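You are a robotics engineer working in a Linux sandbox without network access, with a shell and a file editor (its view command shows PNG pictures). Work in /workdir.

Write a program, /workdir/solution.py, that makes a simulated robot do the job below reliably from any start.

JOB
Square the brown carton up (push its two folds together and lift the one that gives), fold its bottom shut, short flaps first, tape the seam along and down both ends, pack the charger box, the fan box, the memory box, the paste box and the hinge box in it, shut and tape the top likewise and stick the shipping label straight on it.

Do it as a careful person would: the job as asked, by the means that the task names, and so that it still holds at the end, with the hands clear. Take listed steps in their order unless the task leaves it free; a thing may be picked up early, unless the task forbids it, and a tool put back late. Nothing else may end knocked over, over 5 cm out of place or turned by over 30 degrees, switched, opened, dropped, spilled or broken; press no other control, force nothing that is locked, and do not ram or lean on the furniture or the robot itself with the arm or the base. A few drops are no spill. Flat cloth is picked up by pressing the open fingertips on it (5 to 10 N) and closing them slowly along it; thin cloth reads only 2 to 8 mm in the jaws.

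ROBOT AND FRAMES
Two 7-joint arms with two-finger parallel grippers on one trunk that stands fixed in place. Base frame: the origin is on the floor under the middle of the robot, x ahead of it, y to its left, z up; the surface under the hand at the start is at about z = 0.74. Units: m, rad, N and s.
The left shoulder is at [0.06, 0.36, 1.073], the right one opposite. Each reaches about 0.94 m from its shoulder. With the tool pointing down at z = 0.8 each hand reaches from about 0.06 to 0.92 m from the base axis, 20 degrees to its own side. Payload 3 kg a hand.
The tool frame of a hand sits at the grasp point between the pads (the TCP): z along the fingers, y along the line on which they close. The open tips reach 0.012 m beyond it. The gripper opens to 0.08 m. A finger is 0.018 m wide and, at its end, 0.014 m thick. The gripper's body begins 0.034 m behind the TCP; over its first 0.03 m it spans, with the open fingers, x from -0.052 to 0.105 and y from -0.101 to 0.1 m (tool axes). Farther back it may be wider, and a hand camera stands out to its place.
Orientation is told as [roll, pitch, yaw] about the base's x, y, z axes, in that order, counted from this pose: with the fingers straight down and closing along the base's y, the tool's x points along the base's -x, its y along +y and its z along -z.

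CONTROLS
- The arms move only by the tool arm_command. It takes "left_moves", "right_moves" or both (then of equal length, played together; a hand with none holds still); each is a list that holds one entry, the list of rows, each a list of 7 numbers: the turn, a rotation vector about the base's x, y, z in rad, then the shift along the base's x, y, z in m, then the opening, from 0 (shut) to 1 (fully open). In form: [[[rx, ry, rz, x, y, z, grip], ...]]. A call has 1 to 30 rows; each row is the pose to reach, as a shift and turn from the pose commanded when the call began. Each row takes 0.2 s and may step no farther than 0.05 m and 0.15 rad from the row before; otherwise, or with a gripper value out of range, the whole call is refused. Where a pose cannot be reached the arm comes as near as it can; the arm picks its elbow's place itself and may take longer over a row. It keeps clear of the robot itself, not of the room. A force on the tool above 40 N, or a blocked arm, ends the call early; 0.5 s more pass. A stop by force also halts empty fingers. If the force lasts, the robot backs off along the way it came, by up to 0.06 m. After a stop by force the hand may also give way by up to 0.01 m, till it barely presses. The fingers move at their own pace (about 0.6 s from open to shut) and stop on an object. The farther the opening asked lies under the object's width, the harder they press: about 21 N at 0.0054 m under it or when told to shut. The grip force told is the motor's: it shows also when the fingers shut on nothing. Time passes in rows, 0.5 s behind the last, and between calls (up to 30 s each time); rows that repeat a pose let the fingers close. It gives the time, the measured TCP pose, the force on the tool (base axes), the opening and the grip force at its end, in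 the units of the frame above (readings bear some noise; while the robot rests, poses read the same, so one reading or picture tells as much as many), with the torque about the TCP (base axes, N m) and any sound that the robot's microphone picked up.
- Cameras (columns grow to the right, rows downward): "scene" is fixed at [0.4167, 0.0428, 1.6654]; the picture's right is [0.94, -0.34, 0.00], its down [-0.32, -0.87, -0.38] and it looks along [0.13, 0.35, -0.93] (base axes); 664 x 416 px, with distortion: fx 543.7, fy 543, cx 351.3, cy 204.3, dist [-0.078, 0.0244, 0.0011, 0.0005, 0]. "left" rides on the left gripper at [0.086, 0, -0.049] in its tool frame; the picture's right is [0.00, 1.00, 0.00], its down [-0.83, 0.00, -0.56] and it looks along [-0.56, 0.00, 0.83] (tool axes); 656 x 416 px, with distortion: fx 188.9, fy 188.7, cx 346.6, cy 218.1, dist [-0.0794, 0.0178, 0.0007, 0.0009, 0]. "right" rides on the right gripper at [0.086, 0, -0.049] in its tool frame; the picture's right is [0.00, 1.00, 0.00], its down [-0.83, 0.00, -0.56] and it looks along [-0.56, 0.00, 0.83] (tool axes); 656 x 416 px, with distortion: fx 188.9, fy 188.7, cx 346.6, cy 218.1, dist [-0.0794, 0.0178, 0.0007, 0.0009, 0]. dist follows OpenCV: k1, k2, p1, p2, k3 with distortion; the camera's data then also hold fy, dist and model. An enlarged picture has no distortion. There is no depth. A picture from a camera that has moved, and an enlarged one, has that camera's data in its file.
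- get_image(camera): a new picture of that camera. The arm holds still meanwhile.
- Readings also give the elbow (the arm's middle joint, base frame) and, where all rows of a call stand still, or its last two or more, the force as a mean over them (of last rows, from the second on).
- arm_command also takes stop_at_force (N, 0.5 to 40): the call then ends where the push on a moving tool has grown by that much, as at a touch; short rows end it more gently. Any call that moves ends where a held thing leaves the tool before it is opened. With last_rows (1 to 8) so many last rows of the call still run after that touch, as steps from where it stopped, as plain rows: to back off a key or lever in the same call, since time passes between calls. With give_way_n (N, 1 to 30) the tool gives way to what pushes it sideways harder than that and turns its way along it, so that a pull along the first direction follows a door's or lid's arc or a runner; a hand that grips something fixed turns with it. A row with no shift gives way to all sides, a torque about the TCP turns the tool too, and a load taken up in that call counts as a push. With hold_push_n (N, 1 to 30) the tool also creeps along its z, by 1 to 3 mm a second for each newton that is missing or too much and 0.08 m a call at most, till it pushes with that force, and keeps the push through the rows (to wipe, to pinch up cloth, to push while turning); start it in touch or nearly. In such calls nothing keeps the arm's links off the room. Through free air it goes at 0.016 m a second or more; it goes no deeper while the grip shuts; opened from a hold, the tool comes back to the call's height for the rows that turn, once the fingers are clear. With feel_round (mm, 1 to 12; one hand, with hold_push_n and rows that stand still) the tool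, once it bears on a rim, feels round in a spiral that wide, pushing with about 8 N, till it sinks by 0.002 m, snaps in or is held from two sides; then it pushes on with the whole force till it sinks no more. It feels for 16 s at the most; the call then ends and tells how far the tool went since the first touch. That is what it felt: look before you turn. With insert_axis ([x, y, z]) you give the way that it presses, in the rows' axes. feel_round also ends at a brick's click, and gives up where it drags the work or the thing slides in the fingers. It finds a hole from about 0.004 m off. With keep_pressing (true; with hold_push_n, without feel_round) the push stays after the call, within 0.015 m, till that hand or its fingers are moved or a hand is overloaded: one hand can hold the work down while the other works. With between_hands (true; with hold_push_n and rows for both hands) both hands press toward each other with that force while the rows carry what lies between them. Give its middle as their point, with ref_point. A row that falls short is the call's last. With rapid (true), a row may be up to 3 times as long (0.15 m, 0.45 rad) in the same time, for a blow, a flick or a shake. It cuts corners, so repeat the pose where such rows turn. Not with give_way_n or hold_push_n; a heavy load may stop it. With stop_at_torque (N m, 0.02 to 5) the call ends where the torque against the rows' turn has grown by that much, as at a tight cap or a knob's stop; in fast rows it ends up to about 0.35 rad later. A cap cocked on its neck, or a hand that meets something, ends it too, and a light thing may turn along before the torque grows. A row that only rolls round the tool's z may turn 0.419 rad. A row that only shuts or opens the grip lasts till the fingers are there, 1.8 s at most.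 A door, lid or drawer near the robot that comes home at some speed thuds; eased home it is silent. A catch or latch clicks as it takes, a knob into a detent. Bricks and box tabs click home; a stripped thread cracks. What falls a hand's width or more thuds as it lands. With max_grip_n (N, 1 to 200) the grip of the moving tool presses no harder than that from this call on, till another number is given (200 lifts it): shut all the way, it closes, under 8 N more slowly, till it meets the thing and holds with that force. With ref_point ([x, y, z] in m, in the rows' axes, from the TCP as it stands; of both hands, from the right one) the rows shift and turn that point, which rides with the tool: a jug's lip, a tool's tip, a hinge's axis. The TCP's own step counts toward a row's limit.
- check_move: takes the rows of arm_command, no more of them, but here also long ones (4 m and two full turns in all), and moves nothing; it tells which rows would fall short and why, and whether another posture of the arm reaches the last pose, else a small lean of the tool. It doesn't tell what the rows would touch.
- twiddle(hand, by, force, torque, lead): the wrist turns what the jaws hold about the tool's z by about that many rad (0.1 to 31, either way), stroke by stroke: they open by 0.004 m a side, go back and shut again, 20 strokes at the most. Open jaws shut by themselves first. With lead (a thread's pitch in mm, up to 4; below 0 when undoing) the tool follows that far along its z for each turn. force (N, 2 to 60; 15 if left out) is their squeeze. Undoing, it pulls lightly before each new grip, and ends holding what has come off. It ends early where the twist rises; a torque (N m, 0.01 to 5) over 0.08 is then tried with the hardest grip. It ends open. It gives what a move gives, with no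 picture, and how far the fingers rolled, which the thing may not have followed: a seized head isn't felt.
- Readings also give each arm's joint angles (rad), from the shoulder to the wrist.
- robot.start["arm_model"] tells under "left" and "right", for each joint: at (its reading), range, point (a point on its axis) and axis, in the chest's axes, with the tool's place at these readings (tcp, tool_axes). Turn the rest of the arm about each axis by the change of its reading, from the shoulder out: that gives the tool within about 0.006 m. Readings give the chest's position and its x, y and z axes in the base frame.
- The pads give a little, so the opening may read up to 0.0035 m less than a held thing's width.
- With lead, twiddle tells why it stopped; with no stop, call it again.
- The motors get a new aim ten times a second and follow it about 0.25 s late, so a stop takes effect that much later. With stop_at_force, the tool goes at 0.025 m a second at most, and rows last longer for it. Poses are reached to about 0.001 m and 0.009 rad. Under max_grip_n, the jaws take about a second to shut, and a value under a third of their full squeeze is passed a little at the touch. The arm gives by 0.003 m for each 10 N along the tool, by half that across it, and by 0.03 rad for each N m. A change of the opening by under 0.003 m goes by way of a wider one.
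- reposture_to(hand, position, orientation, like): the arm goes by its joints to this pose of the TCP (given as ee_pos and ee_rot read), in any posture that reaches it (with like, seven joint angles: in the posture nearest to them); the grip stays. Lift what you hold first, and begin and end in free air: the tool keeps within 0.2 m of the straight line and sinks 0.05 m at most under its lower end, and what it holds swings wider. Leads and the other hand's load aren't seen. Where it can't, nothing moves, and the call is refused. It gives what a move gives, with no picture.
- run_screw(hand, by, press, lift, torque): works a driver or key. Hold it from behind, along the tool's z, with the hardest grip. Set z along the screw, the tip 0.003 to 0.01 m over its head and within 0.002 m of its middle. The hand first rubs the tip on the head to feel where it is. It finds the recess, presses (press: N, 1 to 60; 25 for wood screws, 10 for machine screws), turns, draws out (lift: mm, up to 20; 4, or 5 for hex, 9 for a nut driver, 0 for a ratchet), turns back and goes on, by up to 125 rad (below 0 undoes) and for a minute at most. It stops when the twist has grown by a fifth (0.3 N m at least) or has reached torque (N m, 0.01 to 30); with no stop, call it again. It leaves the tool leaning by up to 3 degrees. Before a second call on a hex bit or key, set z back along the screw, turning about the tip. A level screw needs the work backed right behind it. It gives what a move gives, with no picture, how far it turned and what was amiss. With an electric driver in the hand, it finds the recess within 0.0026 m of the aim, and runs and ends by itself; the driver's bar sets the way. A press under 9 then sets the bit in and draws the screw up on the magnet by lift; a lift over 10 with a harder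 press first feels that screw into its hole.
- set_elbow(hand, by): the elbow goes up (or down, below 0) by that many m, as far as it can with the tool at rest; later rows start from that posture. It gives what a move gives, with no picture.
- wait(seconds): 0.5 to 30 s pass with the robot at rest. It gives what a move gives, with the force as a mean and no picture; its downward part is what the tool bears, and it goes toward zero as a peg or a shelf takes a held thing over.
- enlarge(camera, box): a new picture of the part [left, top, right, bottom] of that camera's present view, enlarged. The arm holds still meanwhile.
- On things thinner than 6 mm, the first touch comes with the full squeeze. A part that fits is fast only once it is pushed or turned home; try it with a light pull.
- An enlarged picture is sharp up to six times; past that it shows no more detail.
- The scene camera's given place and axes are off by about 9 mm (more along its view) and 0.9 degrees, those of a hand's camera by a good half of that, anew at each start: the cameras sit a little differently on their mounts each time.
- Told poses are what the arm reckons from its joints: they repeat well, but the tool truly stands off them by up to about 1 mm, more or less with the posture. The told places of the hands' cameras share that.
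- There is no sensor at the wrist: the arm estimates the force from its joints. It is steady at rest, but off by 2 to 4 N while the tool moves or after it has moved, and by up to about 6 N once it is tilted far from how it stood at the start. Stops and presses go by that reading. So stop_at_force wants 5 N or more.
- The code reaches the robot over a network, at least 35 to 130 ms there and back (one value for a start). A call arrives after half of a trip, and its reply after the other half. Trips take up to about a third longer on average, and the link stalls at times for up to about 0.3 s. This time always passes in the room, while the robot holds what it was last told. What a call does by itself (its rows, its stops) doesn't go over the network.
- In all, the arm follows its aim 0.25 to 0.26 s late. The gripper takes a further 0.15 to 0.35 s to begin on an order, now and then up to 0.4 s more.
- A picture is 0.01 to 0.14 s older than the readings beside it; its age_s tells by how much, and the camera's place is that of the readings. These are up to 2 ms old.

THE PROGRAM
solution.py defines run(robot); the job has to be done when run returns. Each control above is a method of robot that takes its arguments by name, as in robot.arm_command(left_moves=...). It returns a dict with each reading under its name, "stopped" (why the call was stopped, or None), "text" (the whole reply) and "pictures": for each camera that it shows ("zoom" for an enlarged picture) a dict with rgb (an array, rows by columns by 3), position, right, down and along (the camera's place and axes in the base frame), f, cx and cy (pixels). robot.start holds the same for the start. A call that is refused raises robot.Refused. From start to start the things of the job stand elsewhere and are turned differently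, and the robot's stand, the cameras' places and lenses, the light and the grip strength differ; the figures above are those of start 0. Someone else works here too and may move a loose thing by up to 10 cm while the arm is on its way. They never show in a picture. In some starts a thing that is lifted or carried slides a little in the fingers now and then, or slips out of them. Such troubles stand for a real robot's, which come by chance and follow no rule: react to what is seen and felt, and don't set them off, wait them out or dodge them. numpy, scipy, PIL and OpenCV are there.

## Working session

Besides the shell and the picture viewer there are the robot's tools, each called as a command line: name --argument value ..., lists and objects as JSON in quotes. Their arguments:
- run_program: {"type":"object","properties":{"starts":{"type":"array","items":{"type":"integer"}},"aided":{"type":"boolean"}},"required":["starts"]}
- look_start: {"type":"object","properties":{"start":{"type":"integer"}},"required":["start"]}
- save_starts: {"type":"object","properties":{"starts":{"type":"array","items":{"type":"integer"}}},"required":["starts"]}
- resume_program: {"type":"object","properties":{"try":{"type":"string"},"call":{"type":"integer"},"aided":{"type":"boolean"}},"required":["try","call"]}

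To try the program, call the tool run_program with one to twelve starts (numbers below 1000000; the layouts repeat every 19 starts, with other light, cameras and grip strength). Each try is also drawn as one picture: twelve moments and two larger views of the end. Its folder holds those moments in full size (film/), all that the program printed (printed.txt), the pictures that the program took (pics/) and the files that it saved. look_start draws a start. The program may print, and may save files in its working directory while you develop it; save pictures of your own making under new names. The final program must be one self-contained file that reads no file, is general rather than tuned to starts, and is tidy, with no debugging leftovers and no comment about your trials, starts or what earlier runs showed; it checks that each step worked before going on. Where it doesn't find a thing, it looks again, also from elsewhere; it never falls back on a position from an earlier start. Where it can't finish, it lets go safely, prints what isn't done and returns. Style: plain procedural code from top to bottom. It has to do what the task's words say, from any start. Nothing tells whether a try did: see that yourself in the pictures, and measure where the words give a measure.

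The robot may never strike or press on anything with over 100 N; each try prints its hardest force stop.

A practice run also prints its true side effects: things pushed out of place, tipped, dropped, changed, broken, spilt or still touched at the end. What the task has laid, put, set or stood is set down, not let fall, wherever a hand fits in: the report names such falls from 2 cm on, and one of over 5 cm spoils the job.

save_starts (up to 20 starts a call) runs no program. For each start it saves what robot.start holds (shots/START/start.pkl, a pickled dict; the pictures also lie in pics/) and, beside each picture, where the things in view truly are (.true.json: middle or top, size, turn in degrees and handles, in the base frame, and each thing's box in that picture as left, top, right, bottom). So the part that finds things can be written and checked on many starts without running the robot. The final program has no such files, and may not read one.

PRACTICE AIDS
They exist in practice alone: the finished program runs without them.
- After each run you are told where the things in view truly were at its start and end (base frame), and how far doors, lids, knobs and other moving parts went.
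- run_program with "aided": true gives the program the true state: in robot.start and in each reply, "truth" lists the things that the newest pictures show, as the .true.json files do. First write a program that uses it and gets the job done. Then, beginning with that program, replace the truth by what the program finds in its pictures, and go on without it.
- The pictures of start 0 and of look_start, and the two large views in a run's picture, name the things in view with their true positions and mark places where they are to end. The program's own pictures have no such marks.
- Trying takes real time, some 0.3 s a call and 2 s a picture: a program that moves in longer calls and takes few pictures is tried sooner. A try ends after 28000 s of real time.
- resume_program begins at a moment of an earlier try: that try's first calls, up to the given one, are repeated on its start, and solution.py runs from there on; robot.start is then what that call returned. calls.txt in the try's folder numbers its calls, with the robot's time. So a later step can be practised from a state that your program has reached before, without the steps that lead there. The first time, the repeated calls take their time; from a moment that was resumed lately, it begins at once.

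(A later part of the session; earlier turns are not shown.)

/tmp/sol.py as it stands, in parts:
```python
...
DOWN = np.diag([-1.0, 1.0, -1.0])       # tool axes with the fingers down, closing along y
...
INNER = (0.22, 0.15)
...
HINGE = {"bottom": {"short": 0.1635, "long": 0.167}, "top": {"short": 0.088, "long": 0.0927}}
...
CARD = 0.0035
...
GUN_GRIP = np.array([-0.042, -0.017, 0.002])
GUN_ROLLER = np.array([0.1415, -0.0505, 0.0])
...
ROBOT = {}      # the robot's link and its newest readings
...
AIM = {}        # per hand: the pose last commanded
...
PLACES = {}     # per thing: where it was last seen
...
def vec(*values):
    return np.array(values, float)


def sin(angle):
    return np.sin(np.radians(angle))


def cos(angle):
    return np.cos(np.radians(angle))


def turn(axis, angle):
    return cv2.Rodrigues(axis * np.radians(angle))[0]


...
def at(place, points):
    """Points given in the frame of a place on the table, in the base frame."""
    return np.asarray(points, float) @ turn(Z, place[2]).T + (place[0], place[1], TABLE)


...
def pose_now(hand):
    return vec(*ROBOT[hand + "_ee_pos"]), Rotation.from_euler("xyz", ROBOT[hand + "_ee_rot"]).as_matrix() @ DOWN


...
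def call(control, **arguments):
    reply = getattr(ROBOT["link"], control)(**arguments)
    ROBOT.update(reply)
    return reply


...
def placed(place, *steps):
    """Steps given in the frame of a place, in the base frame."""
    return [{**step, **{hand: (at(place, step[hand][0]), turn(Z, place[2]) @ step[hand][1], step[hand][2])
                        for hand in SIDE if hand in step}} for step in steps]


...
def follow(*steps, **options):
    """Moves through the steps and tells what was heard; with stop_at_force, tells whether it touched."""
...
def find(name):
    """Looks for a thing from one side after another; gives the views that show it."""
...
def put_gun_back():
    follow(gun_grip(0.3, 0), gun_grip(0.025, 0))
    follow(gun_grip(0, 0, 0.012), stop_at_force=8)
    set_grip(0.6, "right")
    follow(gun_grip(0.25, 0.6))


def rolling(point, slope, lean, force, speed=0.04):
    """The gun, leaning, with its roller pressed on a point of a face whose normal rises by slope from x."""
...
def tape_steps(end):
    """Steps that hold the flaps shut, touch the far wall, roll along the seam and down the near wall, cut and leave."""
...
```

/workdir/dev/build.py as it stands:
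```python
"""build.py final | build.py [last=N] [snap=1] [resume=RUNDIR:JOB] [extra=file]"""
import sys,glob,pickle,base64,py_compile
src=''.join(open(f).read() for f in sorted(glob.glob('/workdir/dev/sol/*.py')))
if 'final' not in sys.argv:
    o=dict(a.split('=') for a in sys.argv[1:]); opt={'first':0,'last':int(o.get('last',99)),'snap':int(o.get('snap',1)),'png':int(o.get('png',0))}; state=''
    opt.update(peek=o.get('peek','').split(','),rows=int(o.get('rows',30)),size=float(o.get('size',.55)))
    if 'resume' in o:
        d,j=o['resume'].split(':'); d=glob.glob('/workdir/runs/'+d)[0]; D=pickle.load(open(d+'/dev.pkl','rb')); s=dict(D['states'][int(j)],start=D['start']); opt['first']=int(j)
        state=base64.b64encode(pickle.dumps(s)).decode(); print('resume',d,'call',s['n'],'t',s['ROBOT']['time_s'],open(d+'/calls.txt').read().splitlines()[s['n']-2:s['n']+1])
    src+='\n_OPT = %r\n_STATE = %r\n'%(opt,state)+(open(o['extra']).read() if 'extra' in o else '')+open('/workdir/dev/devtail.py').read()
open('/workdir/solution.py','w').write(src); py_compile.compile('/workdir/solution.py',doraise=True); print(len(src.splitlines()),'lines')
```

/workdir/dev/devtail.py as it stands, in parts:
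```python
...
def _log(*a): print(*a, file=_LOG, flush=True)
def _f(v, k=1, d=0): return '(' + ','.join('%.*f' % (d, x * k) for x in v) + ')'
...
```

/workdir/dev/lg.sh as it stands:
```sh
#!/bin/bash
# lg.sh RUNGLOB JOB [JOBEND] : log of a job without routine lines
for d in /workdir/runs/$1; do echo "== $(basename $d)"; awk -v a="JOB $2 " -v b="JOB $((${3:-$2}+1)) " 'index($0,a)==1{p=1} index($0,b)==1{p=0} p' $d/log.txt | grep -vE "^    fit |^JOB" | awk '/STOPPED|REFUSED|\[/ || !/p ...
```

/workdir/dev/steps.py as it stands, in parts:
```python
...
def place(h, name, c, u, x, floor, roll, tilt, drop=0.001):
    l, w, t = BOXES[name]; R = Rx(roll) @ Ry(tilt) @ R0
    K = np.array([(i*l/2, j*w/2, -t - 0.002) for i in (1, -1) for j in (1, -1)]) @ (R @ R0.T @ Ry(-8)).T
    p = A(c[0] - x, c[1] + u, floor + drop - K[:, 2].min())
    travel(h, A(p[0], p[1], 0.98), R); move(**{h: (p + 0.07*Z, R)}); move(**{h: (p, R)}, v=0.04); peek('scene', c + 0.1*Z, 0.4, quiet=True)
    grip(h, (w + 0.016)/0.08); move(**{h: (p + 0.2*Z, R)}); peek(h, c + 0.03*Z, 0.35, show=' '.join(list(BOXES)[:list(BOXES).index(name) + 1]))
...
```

```bash
cd /workdir && W=230 N=70 dev/lg.sh '034_start9*' 3; W=230 N=60 dev/lg.sh '034_start3*' 3
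```

```text
== 034_start9
    locate True bottom (0.4922,0.1250,1.3,1.5,83.7,81.7,52.6,54.0) ERR(-1,-1) 0.3 bbf=53 btf=0 bw=91 fbf=53 ftf=1 lbf=88 rbf=92 rw=89 
#82 t222 rp run_tape:3<tape_shut:1 r q(0.4,-0.1,0.0,2.3,0.0,0.9,0.3) dq0.07
#83 t224 rp run_tape:3<tape_shut:1 l q(0.4,-0.3,0.0,2.5,0.0,1.0,-2.7) dq0.02
#85 t226 mv take_gun:2 |r F(3,0,0) o48.0
    locate True gun (0.5529,-0.1097,9.9) ERR(1,1) -0.1  
#87 t228 mv take_gun:5 |r F(0,0,-1) o48.0
#88 t230 mv take_gun:6 |r F(0,0,0) o48.0
#89 t232 mv take_gun:7 |r F(0,-1,0) o22.0
#90 t235 mv take_gun:9 |r e(-1,0,-2) F(2,-1,1) o0.0 STOPPED stopped in row 9 (right hand): the held thing left the tool; the commanded pose is now the measured one
TROUBLE follow<follow<take_gun<run_tape<tape_shut stopped in row 9 (right hand): the held thing left the tool; the commanded pose is now the measured one
#94 t236 mv let_go:7 |l F(0,1,1) o80.0
#95 t238 mv let_go:8 |l F(1,0,0) o80.0
#96 t240 mv let_go:7 |r F(2,0,0) o80.0
#97 t242 mv let_go:8 |r F(2,0,0) o80.0
RETURNED job 3
== 034_start3
    locate True bottom (0.5444,0.0684,1.3,0.5,81.8,81.9,54.2,54.0) ERR(-1,-1) 0.3 bbf=53 btf=0 bw=90 fbf=53 lbf=90 rbf=89 rw=90 
#82 t220 rp run_tape:3<tape_shut:1 r q(0.4,0.0,-0.0,2.2,0.0,0.9,0.2) dq0.03
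#83 t223 rp run_tape:3<tape_shut:1 l q(0.4,-0.1,0.1,2.2,0.0,1.0,-2.7) dq0.08
#85 t225 mv take_gun:2 |r F(-3,0,2) o47.9
    locate True gun (0.6031,-0.1604,10.0) ERR(1,1) 0.0  
#87 t227 mv take_gun:5 |r e(0,1,0) F(0,-1,2) o47.9
#88 t229 mv take_gun:6 |r F(-2,0,2) o47.9
#89 t230 mv take_gun:7 |r F(-1,0,1) o21.8
#90 t233 mv take_gun:9 |r F(0,-1,-3) o21.8
#91 t235 mv run_tape:8 |l e(0,0,3) F(0,-1,8) o43.9 |r e(0,-1,0) F(-1,0,-3) o21.8 T(-0.1,0.2,0.0) g39
       peek inside(545,68,901) -179.0 gun in tool (-41,17,2) h(53,0,2) bbf=78 btf=1 bw=90 fbf=79 ftf=2 lbf=90 rbf=89 rtf=-0 rw=90
#93 t238 mv run_tape:8 |l e(0,-1,5) F(0,-1,12) o43.5 |r e(-1,0,0) F(-1,1,-2) o21.8 T(-0.3,-0.0,0.0) g39
       peek inside(545,68,901) -179.0 gun in tool (-42,17,2) h(53,-1,2) bbf=90 bw=90 fbf=90 lbf=90 rbf=90 rtf=-0 rw=90
#95 t240 mv run_tape:8 |l e(0,-1,5) F(0,-1,12) o43.5 |r e(1,0,0) F(1,1,-3) o21.8 T(-0.2,-0.0,0.1) g39
       peek inside(545,68,901) -179.0 gun in tool (-42,17,3) h(52,-1,2) bbf=90 bw=90 fbf=90 lbf=90 rbf=90 rtf=-0 rw=90
#97 t242 mv run_tape:8 |l e(0,-1,5) F(1,0,11) o43.5 |r e(0,-1,0) F(3,1,-2) o21.8 T(-0.2,-0.1,0.3) g39
       peek inside(545,68,901) -179.0 gun in tool (-41,17,2) h(53,0,3) bbf=90 bw=90 fbf=90 lbf=90 rbf=90 rtf=-0 rw=90
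#99 t244 mv run_tape:10 |r e(2,-1,1) F(5,1,-2) o21.8 T(-0.1,-0.7,0.0) g39
       peek inside(545,68,901) -179.0 gun in tool (-42,18,2) h(52,0,2) bbf=90 bw=90 fbf=90 lbf=90 rbf=90 rtf=-0 rw=90
#101 t246 mv run_tape:10 |r e(2,-1,0) F(8,-1,-1) o21.8 [heard: rip] T(-0.2,-0.9,0.2) g39
       peek inside(545,68,901) -179.0 gun in tool (-41,17,2) h(52,-1,2) bbf=90 bw=90 fbf=90 lbf=90 rbf=90 rtf=-0 rw=90
#103 t248 mv run_tape:17 |l e(0,-1,5) F(1,-1,10) o43.5 |r e(1,0,3) F(7,0,4) o21.8 [heard: rip, rip] T(-0.1,-0.4,0.2) g39
       peek inside(545,68,901) -179.0 gun in tool (-41,18,2) h(52,-1,2) bbf=90 bw=90 fbf=90 lbf=90 rbf=90 rtf=-0 rw=90
#105 t250 mv run_tape:17 |l e(0,-1,0) F(1,-3,1) o43.9 |r e(0,1,4) F(2,-1,8) o21.8 [heard: rip] T(-0.3,0.3,0.2) g39
       peek inside(545,69,901) -179.0 gun in tool (-42,17,2) h(52,0,2) bbf=90 bw=90 fbf=90 lbf=90 rbf=90 rtf=-0 rw=90
#107 t253 mv run_tape:17 |l F(0,-2,1) o43.9 |r e(0,0,4) F(3,1,8) o21.8 [heard: rip] T(0.0,-0.0,0.2) g39
       peek (544,145,861) -179.0 gun in tool (-42,17,2) h(53,0,2) bbf=90 bw=90 fbf=90 ftf=2 lbf=90 lw=90 rbf=90 rtf=-0 rw=90
#109 t256 mv run_tape:17 |l F(0,0,0) o43.9 |r e(0,0,3) F(2,1,8) o21.8 [heard: rip, rip] T(-0.1,-0.2,0.2) g39
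       peek (544,145,861) -179.0 gun in tool (-41,18,2) h(52,-1,2) bbf=90 bw=90 fbf=90 ftf=2 lbf=90 rbf=90 rw=90
#111 t258 mv run_tape:17 |l F(0,0,0) o43.9 |r e(0,0,3) F(3,-1,9) o21.8 [heard: rip] T(-0.1,-0.5,0.4) g39
       peek (544,145,861) -179.0 gun in tool (-41,17,2) h(53,0,3) bbf=90 bw=90 fbf=90 ftf=2 lbf=90 rbf=90 rw=90
#113 t260 mv run_tape:17 |l F(0,0,1) o43.9 |r e(0,-1,3) F(3,1,7) o21.8 [heard: rip] T(0.1,-0.7,0.2) g39
       peek (544,145,861) -179.0 gun in tool (-41,17,2) h(52,1,2) bbf=90 bw=90 fbf=90 ftf=2 lbf=90 rbf=90 rw=90
#115 t263 mv run_tape:17 |l F(0,-1,0) o43.9 |r e(1,0,3) F(2,0,8) o21.8 [heard: rip] T(-0.2,-0.9,0.1) g39
       peek (544,145,861) -179.0 gun in tool (-41,17,2) h(52,0,2) bbf=90 bw=90 fbf=90 ftf=2 lbf=90 rbf=90 rw=90
#117 t266 mv run_tape:17 |l e(-1,0,0) F(1,-1,1) o59.8 |r e(-2,0,3) F(-2,0,7) o21.8 [heard: rip] T(-0.3,-0.5,-0.1) g38
       peek inside(545,69,901) -179.0 gun in tool (-42,17,1) h(52,0,2) bbf=90 bw=90 fbf=90 ftf=2 lbf=90 rbf=90 rtf=-0 rw=90
#119 t268 mv run_tape:17 |l F(0,-1,2) o59.8 |r e(-2,0,3) F(-2,-1,7) o21.8 T(-0.1,-0.6,0.1) g39
       peek inside(545,69,901) -179.0 gun in tool (-41,18,1) h(52,0,2) bbf=90 btf=0 bw=90 fbf=90 ftf=2 lbf=90 rbf=90 rw=90
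#121 t271 mv run_tape:17 |l e(0,-1,5) F(-1,1,11) o59.8 |r e(-1,0,1) F(0,0,5) o21.8 T(-0.3,0.0,0.1) g39
       peek inside(545,68,901) -179.0 gun in tool (-42,17,2) h(52,0,2) bbf=90 btf=1 bw=90 fbf=90 ftf=1 lbf=90 rbf=90
#123 t273 mv run_tape:17 |l e(2,0,5) F(5,0,7) o59.8 |r e(-7,2,7) F(-16,0,20) o27.5 T(-0.2,-2.0,0.3) g39
       peek inside(569,68,901) -179.0 gun in tool (-31,26,1) h(54,-15,3) bbf=90 btf=1 bw=90 fbf=90 ftf=1 lbf=90 rbf=90
#125 t274 mv run_tape:17 |l e(2,1,5) F(5,1,7) o59.8 |r e(-4,1,9) F(-16,-2,26) o28.9 T(-0.6,-3.1,-0.3) g39
       peek inside(578,70,901) -179.0 gun in tool (-31,28,2) h(53,-18,1) bbf=90 btf=1 bw=90 fbf=90 ftf=1 lbf=90 lw=90 rbf=90 rw=90
#127 t276 mv run_tape:19 |r e(-5,2,10) F(-16,-2,30) o29.2 T(-0.7,-3.3,-0.7) g39
       peek inside(587,72,901) -179.0 gun in tool (-30,29,2) h(52,-19,0) bbf=90 bw=90 fbf=90 lbf=90 lw=90 rbf=92 rw=90
#129 t277 mv run_tape:19 |r e(-10,2,4) F(4,1,-3) o22.8 STOPPED stopped in row 3 (right hand): the force on the tool passed its limit at 40 N  T(-0.1,0.2,0.2) g38
       peek inside(596,73,901) -179.0 gun in tool (-39,15,2) h(55,3,0) bbf=90 bw=90 fbf=90 lbf=90 lw=90 rbf=90 rw=90
TROUBLE follow<follow<run_tape<tape_shut stopped in row 3 (right hand): the force on the tool passed its limit at 40 N (the readings are from after the stop); the commanded pose is now the me
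#134 t278 mv let_go:7 |l e(-1,0,0) F(0,-1,4) o79.9
#135 t280 mv let_go:8 |l e(-1,1,-1) F(0,-1,0) o79.9
#136 t286 mv let_go:6 |r e(0,0,37) F(3,1,2) o21.8 STOPPED stopped in row 25 (right hand): the force on the tool changed by as much as was asked; the commanded pose now lies on the row's line, as far along as the tool got [heard: s
#137 t287 mv let_go:7 |r F(2,1,3) o79.9
#138 t289 mv let_go:8 |r F(1,0,3) o79.6
RETURNED job 3
```

```bash
cd /workdir && W=200 N=40 dev/lg.sh '033_start9*' 3;  W=200 N=30 dev/lg.sh '034_start12*' 3 | sed -e 's/ b[bw].*//'; W=200 N=30 dev/lg.sh '034_start2' 3 | sed -e 's/ b[bw].*//'; cat runs/017*/log.txt | cut -c1-150 | grep -v "C \|peek" | tail -22;  cat runs/018*/log.txt | cut -c1-150 | grep -v "C \|peek" | head -30
```

```text
== 033_start9
    locate True bottom (0.4899,0.1205,1.0,1.0,84.3,82.3,53.8,54.1) ERR(0,0) 0.0 bbf=53 btf=1 bw=90 fbf=53 ftf=1 lbf=88 rbf=92 rw=90 
#82 t220 rp run_tape:3<tape_shut:3 r q(0.4,-0.1,0.1,2.3,0.0,0.9,0.3) dq0.08
#83 t222 rp run_tape:3<tape_shut:3 l q(0.4,-0.3,-0.0,2.5,0.0,1.0,-2.7) dq0.01
#85 t225 mv take_gun:2 |r F(3,-3,-1) o48.0
    locate True gun (0.5519,-0.1097,9.8) ERR(0,1) -0.2  
#87 t227 mv take_gun:5 |r F(1,0,-1) o48.0
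#88 t229 mv take_gun:6 |r F(1,-1,0) o48.0
#89 t230 mv take_gun:7 |r F(1,-2,0) o22.0
#90 t233 mv take_gun:9 |r e(0,-1,0) F(2,0,-4) o22.0
#91 t239 mv run_tape:8 |l e(0,-1,5) F(-2,1,17) o42.4 |r e(0,0,-1) F(-2,0,-4) o21.8
#92 t240 mv run_tape:8 |l e(0,-1,5) F(-2,2,17) o42.4 |r e(0,0,-1) F(-1,-1,-4) o22.0
#93 t242 mv run_tape:10 |r e(1,-1,0) F(1,0,-4) o22.0
#94 t244 mv run_tape:10 |r e(1,-1,0) F(2,-1,-5) o22.4
#95 t245 mv run_tape:10 |r e(2,-1,0) F(3,-1,-5) o22.4
#96 t247 mv run_tape:10 |r e(1,-1,1) F(2,-1,-5) o22.6
#97 t253 mv run_tape:17 |l F(0,0,-2) o43.6 |r e(0,0,1) F(0,0,-1) o22.0
#98 t260 mv run_tape:17 |l F(1,1,-1) o43.6 |r e(0,0,1) F(0,1,2) o22.0
#99 t266 mv run_tape:17 |l e(1,-1,5) F(-2,0,10) o58.0 |r e(0,0,-1) F(-1,2,-4) o22.0
#100 t269 mv run_tape:17 |l e(1,-1,5) F(-1,0,13) o58.0 |r F(-1,0,-3) o22.0
#101 t270 mv run_tape:19 |r F(-1,0,-4) o22.0
#102 t272 mv run_tape:19 |r e(-3,1,0) F(-7,1,-3) o22.0
#103 t273 mv run_tape:19 |r e(-5,2,2) F(-14,1,4) o22.4
#104 t274 mv run_tape:19 |r e(-7,3,3) F(-16,1,5) o22.4
#105 t277 mv run_tape:21 |l e(1,0,-1) F(0,1,0) o44.4 |r e(1,0,0) F(-2,0,-4) o22.0
#106 t282 mv put_gun_back:1 |r e(0,0,1) F(2,-1,-2) o22.0
#107 t285 mv put_gun_back:2 |r e(0,0,2) F(0,0,2) o22.0
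#108 t287 mv put_gun_back:3 |r e(0,0,2) F(2,0,0) o48.0
#109 t289 mv put_gun_back:4 |r e(-1,0,0) F(2,-1,-1) o48.0
    locate True bottom (0.4843,0.1641,-3.2,1.6,84.1,85.8,73.3,57.7) ERR(-2,0) -0.2 bbf=53 btf=-0 bw=91 fbf=53 ftf=2 lbf=88 rbf=92 rw=89 
    shows bottom 0.66 
    shows bottom 0.74 
#115 t300 rp run_tape:3<tape_shut:3 r q(0.5,-0.1,0.0,2.3,0.0,0.9,0.3) dq0.07
#116 t302 rp run_tape:3<tape_shut:3 l q(0.9,-0.4,-0.6,2.5,-0.2,1.1,-2.7) dq0.02
#118 t305 mv take_gun:2 |r e(1,0,-1) F(2,-1,0) o48.0
    locate True gun (0.5547,-0.1079,9.6) ERR(1,1) -0.4  
#120 t307 mv take_gun:5 |r F(1,-1,-1) o48.0
#121 t309 mv take_gun:6 |r F(2,0,1) o48.0
#122 t310 mv take_gun:7 |r F(3,0,1) o22.0
#123 t312 mv take_gun:9 |r e(-1,0,0) F(2,0,-4) o22.0
#124 t319 mv run_tape:8 |l e(0,-1,5) F(1,1,14) o42.8 |r e(1,0,0) F(-1,-1,-5) o22.0
== 034_start12
    locate True bottom (0.4471,0.1184,1.1,2.2,83.4,89.6,62.1,52.8) ERR(-3,-5) 0.1
#82 t224 rp run_tape:3<tape_shut:1 r q(0.5,-0.2,-0.0,2.4,0.0,0.9,0.3) dq0.07
#83 t226 rp run_tape:3<tape_shut:1 l q(0.6,-0.4,-0.2,2.6,-0.1,1.0,-2.6) dq0.01
#85 t229 mv take_gun:2 |r e(0,0,-1) F(2,-1,2) o47.9
    locate True gun (0.4992,-0.1105,9.7) ERR(-3,0) -0.3  
#87 t231 mv take_gun:5 |r e(0,1,0) F(1,-3,1) o47.9
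#88 t233 mv take_gun:6 |r F(2,0,2) o47.9
#89 t234 mv take_gun:7 |r F(1,-1,2) o21.9
#90 t236 mv take_gun:9 |r e(-1,-1,0) F(0,-1,-4) o21.9
#91 t239 mv run_tape:8 |l e(0,-1,3) F(0,1,8) o43.8 |r F(0,-1,-2) o21.9 T(-0.1,0.3,-0.1) g37
       peek inside(450,122,901) -179.0 gun in tool (-45,17,2) h(49,-1,2)
#93 t241 mv run_tape:8 |l e(1,-2,5) F(-4,2,13) o43.3 |r e(0,0,1) F(1,-2,-1) o21.9 T(-0.0,0.3,-0.2) g37
       peek inside(450,122,901) -179.0 gun in tool (-46,17,2) h(48,0,1)
#95 t244 mv run_tape:8 |l e(0,-1,5) F(0,-1,15) o43.5 |r F(-1,-3,-3) o21.9 T(-0.1,-0.2,-0.5) g37
       peek inside(450,122,901) -179.0 gun in tool (-45,17,2) h(49,-1,2)
#97 t246 mv run_tape:8 |l e(0,-1,5) F(1,1,14) o43.5 |r e(1,-1,0) F(3,-1,-2) o21.9 T(-0.5,-0.2,0.1) g37
       peek inside(450,122,901) -179.0 gun in tool (-45,17,3) h(48,-1,3)
#99 t248 mv run_tape:10 |r e(1,-1,0) F(6,-2,-3) o21.9 T(-0.4,-0.9,-0.1) g37
       peek inside(449,122,901) -179.0 gun in tool (-45,17,3) h(48,0,2)
#101 t249 mv run_tape:10 |r e(2,-1,0) F(7,0,-4) o21.9 T(-0.3,-1.2,-0.1) g37
       peek inside(449,122,901) -179.0 gun in tool (-45,18,2) h(49,0,2)
#103 t251 mv run_tape:10 |r e(3,-1,1) F(8,-2,-6) o22.0 T(-0.2,-1.1,-0.0) g37
       peek inside(449,122,902) -179.0 gun in tool (-45,18,2) h(49,-1,2)
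#105 t252 mv run_tape:10 |r e(2,-1,0) F(8,-2,-3) o22.1 T(-0.3,-1.3,0.0) g37
       peek inside(449,122,902) -179.0 gun in tool (-45,18,2) h(48,0,2)
#107 t254 mv run_tape:17 |l e(0,-2,5) F(-1,2,13) o43.5 |r e(3,-1,2) F(8,-2,0) o22.3 [heard: rip, rip] T(-0.3,-1.3,-0.1) g37
       peek inside(449,122,901) -179.0 gun in tool (-45,18,3) h(48,-1,2)
#109 t257 mv run_tape:17 |l F(-2,2,1) o44.0 |r F(2,-1,-4) o21.9 [heard: snap] T(-0.3,-0.1,0.0) g37
       peek inside(199,110,868) -177.0 gun in tool (-51,18,2) h(43,1,2)
#111 t260 mv run_tape:17 |l e(0,0,-1) F(-1,1,1) o44.0 |r e(-1,1,0) F(2,-2,-3) o21.9 T(-0.3,-0.2,0.1) g37
== 034_start2
    locate True bottom (0.4827,0.0829,1.2,1.0,85.0,85.6,55.0,53.2) ERR(2,-2) 0.2
#82 t217 rp run_tape:3<tape_shut:1 r q(0.3,-0.1,0.1,2.3,0.0,0.9,0.2) dq0.11
#83 t220 rp run_tape:3<tape_shut:1 l q(0.5,-0.3,0.0,2.4,0.0,1.0,-2.6) dq0.01
#85 t222 mv take_gun:2 |r e(0,1,-1) F(0,1,0) o48.1
    locate True gun (0.5505,-0.1623,10.1) ERR(-1,-1) 0.1  
#87 t224 mv take_gun:5 |r F(-2,0,0) o48.1
#88 t226 mv take_gun:6 |r F(-1,1,0) o48.1
#89 t228 mv take_gun:7 |r F(-1,1,1) o22.1
#90 t230 mv take_gun:9 |r F(-1,0,-4) o22.1
#91 t232 mv run_tape:8 |l e(0,-1,3) F(1,-1,7) o43.7 |r F(-1,0,-5) o22.1 T(-0.1,0.3,0.1) g25
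       peek inside(481,85,901) -179.0 gun in tool (-44,17,2) h(50,0,1)
#93 t235 mv run_tape:8 |l e(0,-1,5) F(-2,0,14) o43.0 |r e(0,0,1) F(2,2,-2) o21.8 T(-0.2,0.5,0.1) g25
       peek inside(481,84,901) -179.0 gun in tool (-44,17,2) h(50,0,2)
#95 t237 mv run_tape:8 |l e(0,-1,5) F(-1,0,13) o43.0 |r e(0,0,-1) F(-1,1,-4) o21.8 T(-0.2,0.1,0.1) g25
       peek inside(481,84,901) -179.0 gun in tool (-43,17,2) h(50,0,1)
#97 t239 mv run_tape:8 |l e(0,-1,5) F(-1,-1,13) o43.0 |r F(4,3,-4) o21.8 T(-0.2,-0.1,0.6) g25
       peek inside(481,84,901) -179.0 gun in tool (-43,17,2) h(50,0,2)
#99 t241 mv run_tape:10 |r e(1,0,0) F(6,1,-6) o22.1 T(0.0,-0.6,0.4) g25
       peek inside(481,84,901) -179.0 gun in tool (-43,17,2) h(49,0,1)
#101 t242 mv run_tape:10 |r e(1,-1,1) F(5,3,-5) o22.1 T(-0.2,-0.7,0.1) g25
       peek inside(481,84,901) -179.0 gun in tool (-44,17,2) h(49,0,2)
#103 t244 mv run_tape:10 |r e(1,-1,0) F(7,1,-4) o22.1 [heard: rip] T(-0.2,-0.7,0.2) g25
       peek inside(481,84,901) -179.0 gun in tool (-43,18,2) h(50,0,2)
#105 t246 mv run_tape:17 |l e(0,-1,5) F(-1,0,13) o43.0 |r e(1,0,2) F(4,-1,-3) o22.3 [heard: rip] T(0.1,-0.7,0.0) g25
       peek inside(481,84,901) -179.0 gun in tool (-44,19,3) h(50,-1,2)
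#107 t249 mv run_tape:17 |l e(0,-1,0) F(-1,0,-1) o44.1 |r F(1,0,-4) o22.1 T(-0.1,0.0,0.2) g25
       peek inside(359,84,901) -175.0 gun in tool (-48,17,2) h(45,0,1)
#109 t251 mv run_tape:17 |l F(0,-2,0) o44.1 |r F(1,2,-4) o21.8 T(-0.1,-0.0,0.2) g25
       peek inside(359,84,901) -175.0 gun in tool (-48,17,3) h(45,0,1)
#111 t254 mv run_tape:17 |l F(0,-2,0) o44.1 |r e(0,0,-1) F(2,1,-4) o21.8 T(-0.2,-0.0,0.2) g24
#68 t140 r p [ 0.5154 -0.1963  0.7714] err [0.1 0.6 0.4] 0.2 F [-0.4, -0.5, -1.2] o 0.0218 q [ 0.6   0.45 -0.2   2.41  0.31  0.3  -0.16] 
#69 t143 r p [ 0.5154 -0.1961  1.0709] err [ 0.1  0.8 -0.1] 0.3 F [0.4, 0.6, -6.1] o 0.0218 q [ 0.68 -0.19 -0.32  2.28 -0.07  1.06  0.12] 
#70 t147 r p [0.6785 0.06   1.1542] err [ 0.9  0.  -0.9] 0.2 F [0.6, 1.9, -1.8] o 0.0218 q [ 0.56  0.45 -0.23  1.66  1.84  1.31  0.99] 
#71 t148 r p [0.6583 0.0599 1.0454] err [ 0.7 -0.1  0.3] 0.3 F [-1.4, 0.8, -1.4] o 0.0218 q [ 0.56  0.55 -0.22  1.76  1.91  1.37  0.78] 
#72 wait FL [0.9, 1.7, 12.9] [-0.1, 0.22, 0.02] FR [-1.5, 0.4, -1.5] [-0.43, 0.33, 0.15]
#73 t151 r p [0.6465 0.0605 1.0448] err [ 1.9  0.5 -0.3] 1.0 F [3.9, -0.3, -3.3] o 0.0218 q [ 0.57  0.52 -0.22  1.8   1.91  1.36  0.76] 
#74 wait FL [0.7, 1.4, 13.0] [-0.06, 0.23, 0.05] FR [3.9, -0.4, -2.4] [-0.51, -0.33, 0.31]
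   roller [ 0.0117 -0.0005 -0.05  ]
      red tape gun [0.665, 0.063, 1.006] yaw 4.0 tilt 90 [0.849, 1.162] 
#76 t154 r p [0.6451 0.0612 1.0947] err [ 0.5  1.2 -0.4] 0.4 F [-1.1, -0.2, -3.9] o 0.0218 q [ 0.57  0.44 -0.21  1.8   1.88  1.33  0.84] 
#77 wait FL [0.9, 2.0, 12.8] [-0.09, 0.2, -0.07] FR [-1.2, 0.0, -4.2] [-0.06, 0.1, -0.02]
   roller [ 0.0081  0.0004 -0.0002]
      red tape gun [0.664, 0.064, 1.055] yaw 7.0 tilt 90 [0.899, 1.211] 
#79 t158 r p [0.6285 0.0613 1.1048] err [ 0.6  1.3 -0.4] 0.4 F [0.5, 0.4, -2.5] o 0.0218 q [ 0.58  0.39 -0.21  1.86  1.87  1.32  0.79] 
#80 wait FL [1.2, 2.0, 12.9] [-0.07, 0.24, -0.06] FR [0.4, 0.0, -2.7] [-0.33, 0.13, 0.19]
   roller [0.0008 0.0005 0.0087]
      red tape gun [0.649, 0.064, 1.066] yaw 4.0 tilt 90 [0.907, 1.224] 
#82 t161 r p [0.5785 0.0605 1.1052] err [ 0.6  0.5 -0. ] 0.4 F [1.1, 1.8, -2.9] o 0.0218 q [ 0.6   0.26 -0.18  2.03  1.89  1.28  0.73] 
#83 wait FL [1.3, 2.1, 12.9] [-0.1, 0.19, -0.09] FR [1.0, 2.0, -2.5] [-0.53, 0.28, 0.5]
   roller [-0.0494 -0.0001  0.0092]
      red tape gun [0.6, 0.064, 1.066] yaw 4.0 tilt 90 [0.908, 1.225] 
  pic#85 bbf=90.3 btf=1.5 bw=92.6 fbf=90.3 lbf=90.2 rbf=90.8 rtf=-0.0 rw=87.4
#83 t166 r p [0.6009 0.0601 1.1058] err [-0.7  0.1  4.5] 0.5 F [0.4, 0.9, 8.5] o 0.0218 q [ 0.58  0.31 -0.18  1.96  1.89  1.29  0.66] 
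     heard rip
#84 wait FL [2.2, 1.4, 12.4] [-0.16, 0.22, -0.11] FR [0.3, 0.7, 8.2] [-0.58, 0.5, 0.11]
   roller [-0.0101  0.0003  0.0105]
#87 t169 r p [0.5615 0.0606 1.1057] err [-0.1  0.6  4.4] 0.8 F [0.9, 0.6, 6.7] o 0.0218 q [ 0.6   0.22 -0.16  2.09  1.91  1.26  0.6 ] 
     heard rip
#88 wait FL [1.7, 1.3, 12.4] [-0.04, 0.17, -0.05] FR [0.7, 0.7, 6.4] [-0.3, -0.14, 0.11]
   roller [-0.0479  0.0011  0.0104]
#90 t172 r p [0.5612 0.0598 1.125 ] err [-0.4 -0.2 -0.3] 0.3 F [-0.5, 1.6, -4.1] o 0.0218 q [ 0.6   0.18 -0.15  2.09  1.9   1.24  0.65] 
#91 wait FL [1.2, 1.6, 12.9] [-0.04, 0.23, -0.03] FR [-0.6, 1.4, -4.1] [-0.31, 0.3, 0.32]
   roller [-0.0501 -0.0002  0.0294]
#93 t178 r p [0.6018 0.0601 1.1054] err [0.2 0.1 8.1] 0.5 F [1.8, -1.4, 15.9] o 0.0218 q [ 0.61  0.32 -0.21  1.96  1.9   1.3   0.66] 
     heard rip
#94 wait FL [2.1, 1.7, 12.3] [-0.08, 0.27, -0.03] FR [1.7, -1.2, 15.6] [-0.93, 0.35, 0.27]
   roller [-0.0086  0.0007  0.0101]
#96 t181 r p [0.5622 0.0603 1.1053] err [0.6 0.3 8. ] 1.5 F [3.1, 2.8, 13.2] o 0.0218 q [ 0.63  0.22 -0.19  2.09  1.92  1.27  0.59] 
     heard rip
#97 wait FL [1.7, 1.7, 12.3] [-0.07, 0.3, -0.04] FR [3.0, 2.5, 13.2] [-0.42, -0.02, 0.17]
   roller [-0.0449  0.0014  0.01  ]
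#99 t185 r p [0.562  0.06   1.1255] err [0.4 0.  0.2] 0.3 F [-1.0, 2.5, -3.6] o 0.0218 q [ 0.63  0.18 -0.18  2.09  1.9   1.25  0.65] 
#100 wait FL [1.0, 1.7, 12.9] [-0.09, 0.35, -0.1] FR [-0.8, 2.4, -3.4] [-0.38, 0.14, 0.18]
   roller [-0.0494  0.      0.0298]
```

```bash
cd /workdir && ls runs/017*/pics runs/019*/pics runs/00[6-9]*/pics runs/034_start12/pics | head -150 | tr '\n' ' '; for s in 2 3 12; do W=150 N=18 dev/lg.sh "033_start$s" 3 | grep "run_tape:\(8\|10\|17\)\|=="; done; cat dev/mont.py
```

```text
runs/006_start1/pics: 000_left.json 000_left.png 000_right.json 000_right.png 000_scene.json 000_scene.png 005_right.json 005_right.png 007_right.json 007_right.png 011_right.json 011_right.png 012_left.json 012_left.png 014_left.json 014_left.png 020_scene.json 020_scene.png 021_right.json 021_right.png 025_left.json 025_left.png  runs/007_start1/pics: 026_left.json 026_left.png 039_left.json 039_left.png 040_zoom.json 040_zoom.png 044_zoom.json 044_zoom.png 047_zoom.json 047_zoom.png 051_zoom.json 051_zoom.png 054_zoom.json 054_zoom.png 058_zoom.json 058_zoom.png 061_zoom.json 061_zoom.png 064_zoom.json 064_zoom.png 068_zoom.json 068_zoom.png  runs/008_start1/pics: 024_left.json 024_left.png 025_zoom.json 025_zoom.png 028_zoom.json 028_zoom.png 030_zoom.json 030_zoom.png 032_zoom.json 032_zoom.png 034_zoom.json 034_zoom.png 037_zoom.json 037_zoom.png 039_zoom.json 039_zoom.png 041_zoom.json 041_zoom.png 044_zoom.json 044_zoom.png  runs/009_start1/pics: 037_scene.json 037_scene.png 038_zoom.json 038_zoom.png 040_zoom.json 040_zoom.png 056_zoom.json 056_zoom.png 059_zoom.json 059_zoom.png  runs/017_start13/pics: 079_zoom.json 079_zoom.png 084_scene.json 084_scene.png 085_zoom.json 085_zoom.png 087_right.json 087_right.png 099_zoom.json 099_zoom.png 102_zoom.json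 102_zoom.png 105_zoom.json 105_zoom.png 109_zoom.json 109_zoom.png 110_left.json 110_left.png 111_left.json 111_left.png 112_zoom.json 112_zoom.png  runs/019_start13/pics: 101_scene.json 101_scene.png 102_zoom.json 102_zoom.png 104_zoom.json 104_zoom.png 108_zoom.json 108_zoom.png 113_zoom.json 113_zoom.png 115_zoom.json 115_zoom.png 117_zoom.json 117_zoom.png 119_zoom.json 119_zoom.png 120_left.json 120_left.png  runs/034_start12/pics: 000_left.json 000_left.png 000_right.json 000_right.png 000_scene.json 000_scene.png 004_left.json 004_left.png 005_right.json 005_right.png 010_left.json 010_left.png 011_right.json 011_right.png 016_left.json 016_left.png 017_right.json 017_right.png 022_left.json 022_left.png 023_right.json 023_right.png 024_scene.json == 033_start2
#91 t235 mv run_tape:8 |l e(0,-1,5) F(-1,-1,13) o43.0 |r e(0,-1,0) F(2,2,-4) o21.8
#92 t237 mv run_tape:8 |l e(0,-1,5) F(0,-1,13) o43.0 |r e(-1,0,0) F(2,2,-5) o21.8
#93 t238 mv run_tape:10 |r e(1,-1,0) F(5,1,-5) o22.1
#94 t240 mv run_tape:10 |r e(1,-1,0) F(6,0,-6) o22.1 [heard: rip]
#95 t246 mv run_tape:17 |l F(0,-2,0) o44.1 |r F(1,-1,-4) o22.1 [heard: rip]
#96 t253 mv run_tape:17 |l F(0,-3,0) o44.1 |r e(0,-1,0) F(3,1,-5) o21.8 [heard: snap]
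#97 t260 mv run_tape:17 |l F(0,0,0) o60.1 |r F(2,2,-6) o21.8
#98 t262 mv run_tape:17 |l e(0,0,1) F(0,-1,-1) o60.1 |r e(2,1,7) F(3,1,13) o24.8
== 033_start3
#91 t238 mv run_tape:8 |l e(0,-1,5) F(-2,0,13) o43.5 |r F(2,2,-1) o21.8
#92 t239 mv run_tape:8 |l e(0,-1,5) F(-1,0,13) o43.5 |r F(2,1,-1) o21.8
#93 t241 mv run_tape:10 |r e(1,-1,1) F(7,0,-3) o21.8 [heard: rip]
#94 t247 mv run_tape:17 |l F(0,-3,1) o43.9 |r e(0,0,3) F(3,0,5) o21.8 [heard: rip, rip, rip]
#95 t254 mv run_tape:17 |l F(0,-2,1) o43.9 |r e(0,0,2) F(3,1,6) o21.8 [heard: rip, rip, rip, rip]
#96 t260 mv run_tape:17 |l e(0,-1,5) F(-1,-1,11) o59.8 |r e(-1,0,1) F(0,0,3) o21.8 [heard: rip]
#97 t263 mv run_tape:17 |l e(2,1,5) F(6,0,7) o60.2 |r e(-5,2,9) F(-16,-2,27) o28.6
== 033_start12
#91 t244 mv run_tape:8 |l e(1,-2,5) F(-1,1,15) o43.2 |r e(0,0,-1) F(1,-3,-1) o21.9
#92 t245 mv run_tape:8 |l e(1,-2,5) F(0,1,13) o43.2 |r F(2,0,-2) o21.9
#93 t247 mv run_tape:10 |r e(1,-1,0) F(5,-3,-5) o21.9 [heard: rip]
#94 t254 mv run_tape:17 |l F(-1,1,1) o43.8 |r F(3,0,-3) o21.9 [heard: rip]
#95 t261 mv run_tape:17 |l F(-1,-1,0) o43.8 |r F(2,-1,-2) o21.9 [heard: snap]
#96 t267 mv run_tape:17 |l e(0,0,-1) F(0,2,2) o59.8 |r e(-1,0,0) F(2,-1,-3) o21.9
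#97 t270 mv run_tape:17 |l F(-1,0,0) o59.8 |r e(0,3,11) F(0,-3,25) o30.6
import sys,cv2,numpy as np,glob,os
# usage: mont.py out cols scale files...  (hand pictures are turned upright with suffix :r)
out,cols,sc=sys.argv[1],int(sys.argv[2]),float(sys.argv[3])
ims=[]
for f in sys.argv[4:]:
    r=f.endswith(':r'); f=f[:-2] if r else f
    for g in sorted(glob.glob(f)):
        i=cv2.imread(g)
        if r: i=i[::-1,::-1]
        W,H=int(664*sc),int(416*sc); k=min(W/i.shape[1],H/i.shape[0])
        i=cv2.resize(i,None,fx=k,fy=k,interpolation=cv2.INTER_AREA if k<1 else cv2.INTER_CUBIC)
        c=np.zeros((H,W,3),np.uint8); c[:i.shape[0],:i.shape[1]]=i[:H,:W]
        cv2.putText(c,os.path.basename(g)[:-4],(3,14),0,0.5,(0,0,0),3);cv2.putText(c,os.path.basename(g)[:-4],(3,14),0,0.5,(0,255,255),1)
        ims.append(c)
while len(ims)%cols: ims.append(ims[0]*0)
cv2.imwrite(out,np.vstack([np.hstack(ims[k:k+cols]) for k in range(0,len(ims),cols)]))
```

```bash
cd /workdir && python3 dev/mont.py v/a.png 2 1 runs/017_start13/pics/085_zoom.png runs/017_start13/pics/099_zoom.png runs/017_start13/pics/087_right.png runs/017_start13/pics/110_left.png runs/019_start13/pics/113_zoom.png runs/019_start13/pics/119_zoom.png
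```

```text
(no output)
```

View /workdir/v/a.png

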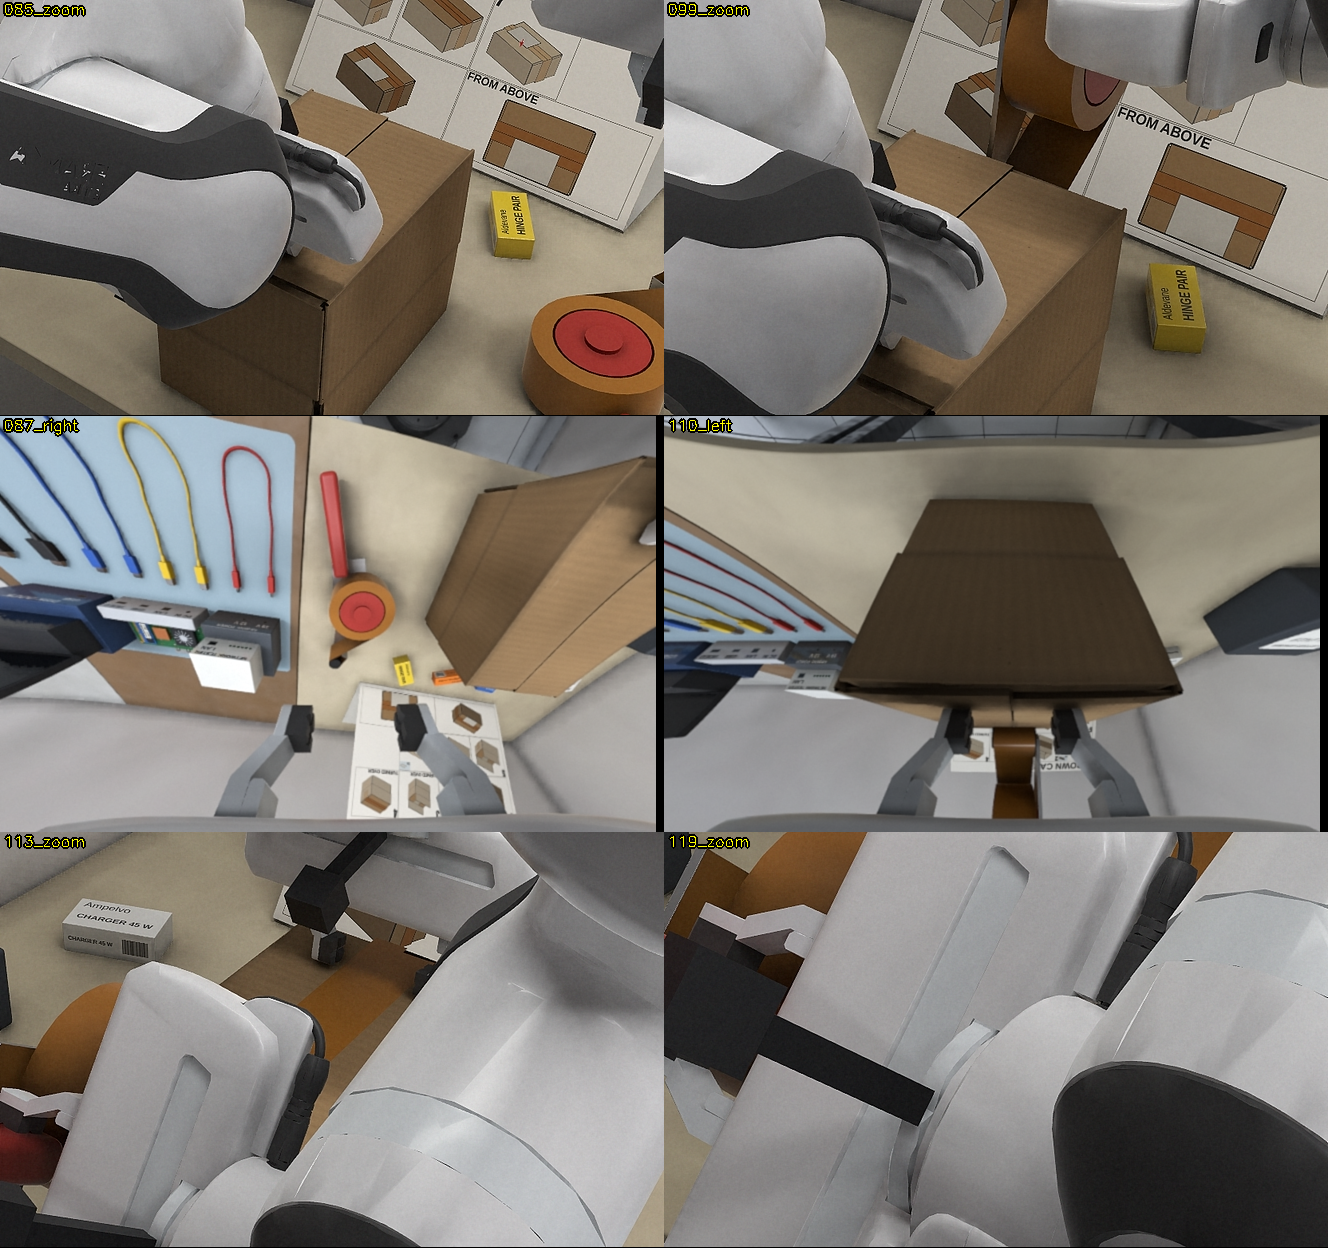

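```bash
cd /workdir && python3 dev/mont.py v/a.png 3 .7 runs/007_start1/pics/04[047]_zoom.png runs/007_start1/pics/05[148]_zoom.png runs/008_start1/pics/02[58]_zoom.png runs/007_start1/pics/039_left.png
```

```text
(no output)
```

View /workdir/v/a.png

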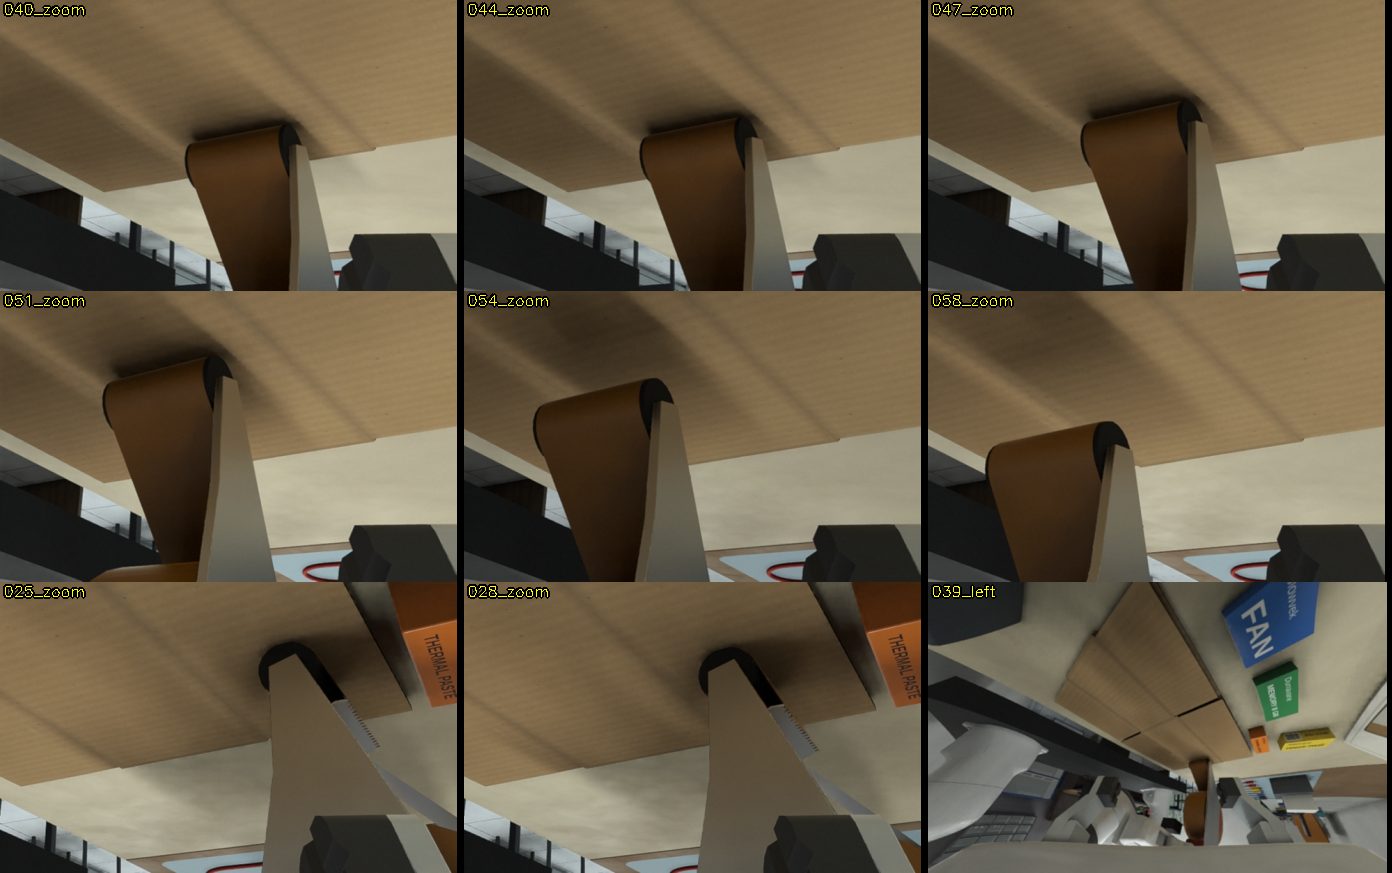

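```bash
cd /workdir && sed -n 88,96p runs/033_start9/calls.txt && cat > dev/x_tape.py <<'EOF'

def tape_shut(end):
    call('wait', seconds=0.5)
    PLACES[end] = place = vec(0.4899, 0.1205, 1.0, 1, 90, 90, 90, 90)
    AIM['right'] = (*pose_now('right'), 0); p, R = pose_now('left'); AIM['left'] = (p - .005*Z, R, .55)
    top, wall = HINGE[end]["long"] + CARD / 2, INNER[0] / 2 + CARD
    far, near = vec(wall, 0, top), vec(-wall, 0, top)
    approach, touch, roll, cuts, leave = tape_steps(end)
    def go(*steps):
        h = xp(*placed(place, *steps))
        position, tool = pose_now("right")
        _log('       roller', _f((position + tool @ DOWN @ (GUN_ROLLER - GUN_GRIP) - at(place, top*Z)) @ turn(Z, place[2]), 1000, 1))
        return h
    go(rolling(far + (0.01, 0, -0.052), 0, 100, 0))
    for F in (4.5, 7, 10, 13, 16, 20):
        if 'rip' in go(rolling(far - 0.052 * Z, 0, 100, F, 0.02)): break
    go(rolling(far - 0.04 * Z, 0, 100, F))
    go(rolling(far - 0.028 * Z, 0, 100, F))
    go(rolling(far - 0.014 * Z, 0, 100, F))
    go(rolling(far + (0.003, 0, -0.012), 0, 100, 0))
    go(*[rolling(far + 0.003 * vec(cos(s), 0, sin(s)), s, 100 - s / 6, 0) for s in (0, 30, 60, 90)], rolling(far + (-0.012, 0, 0.003), 90, 82, 0))
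    go(rolling(far + (-0.013, 0, 0), 90, 82, 9, 0.015))
    go(rolling(far + (-0.05, 0, 0), 90, 82, 9))
    ROBOT['link'].get_image(camera='left')
    go(*roll[5:8])
    go(*[rolling(far - (0.05 + 0.163 * k) * X, 90, 82 - 44 * k, 9 - 2 * k) for k in np.arange(1, 7) / 6])
    go(*roll[14:18])
    go(rolling(near + (0.013, 0, 0.003), 90, 38, 0))
    go(*[rolling(near + 0.003 * vec(cos(s), 0, sin(s)), s, 38 - (s - 90) / 10, 0) for s in (90, 120, 150, 180)], rolling(near + (-0.003, 0, -0.016), 180, 28, 0))
    go(rolling(near - 0.018 * Z, 180, 28, 8, 0.02))
    go(rolling(near - 0.045 * Z, 180, 28, 8))
    go(rolling(near - 0.073 * Z, 180, 28, 8))
    for lean in (36, 42, 48, 53):
        if 'snap' in go(rolling(near - 0.073 * Z, 180, lean, 6)): break
    go(*leave)
    put_gun_back()
    find(end)

def xp(*steps):
    return follow(*steps)
EOF
python3 dev/build.py last=3 resume='033_start9:3' peek=xp size=.4 extra=dev/x_tape.py
```

```text
88 228.8 s arm_command
89 230.2 s arm_command
90 232.6 s arm_command
91 239.2 s arm_command
92 240.5 s arm_command
93 242.5 s arm_command
94 243.9 s arm_command
95 245.3 s arm_command
96 246.7 s arm_command
resume /workdir/runs/033_start9 call 76 t 210.9 ['75 210.9 s arm_command', '76 211.0 s get_image', '77 212.8 s reposture_to']
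1558 lines
```

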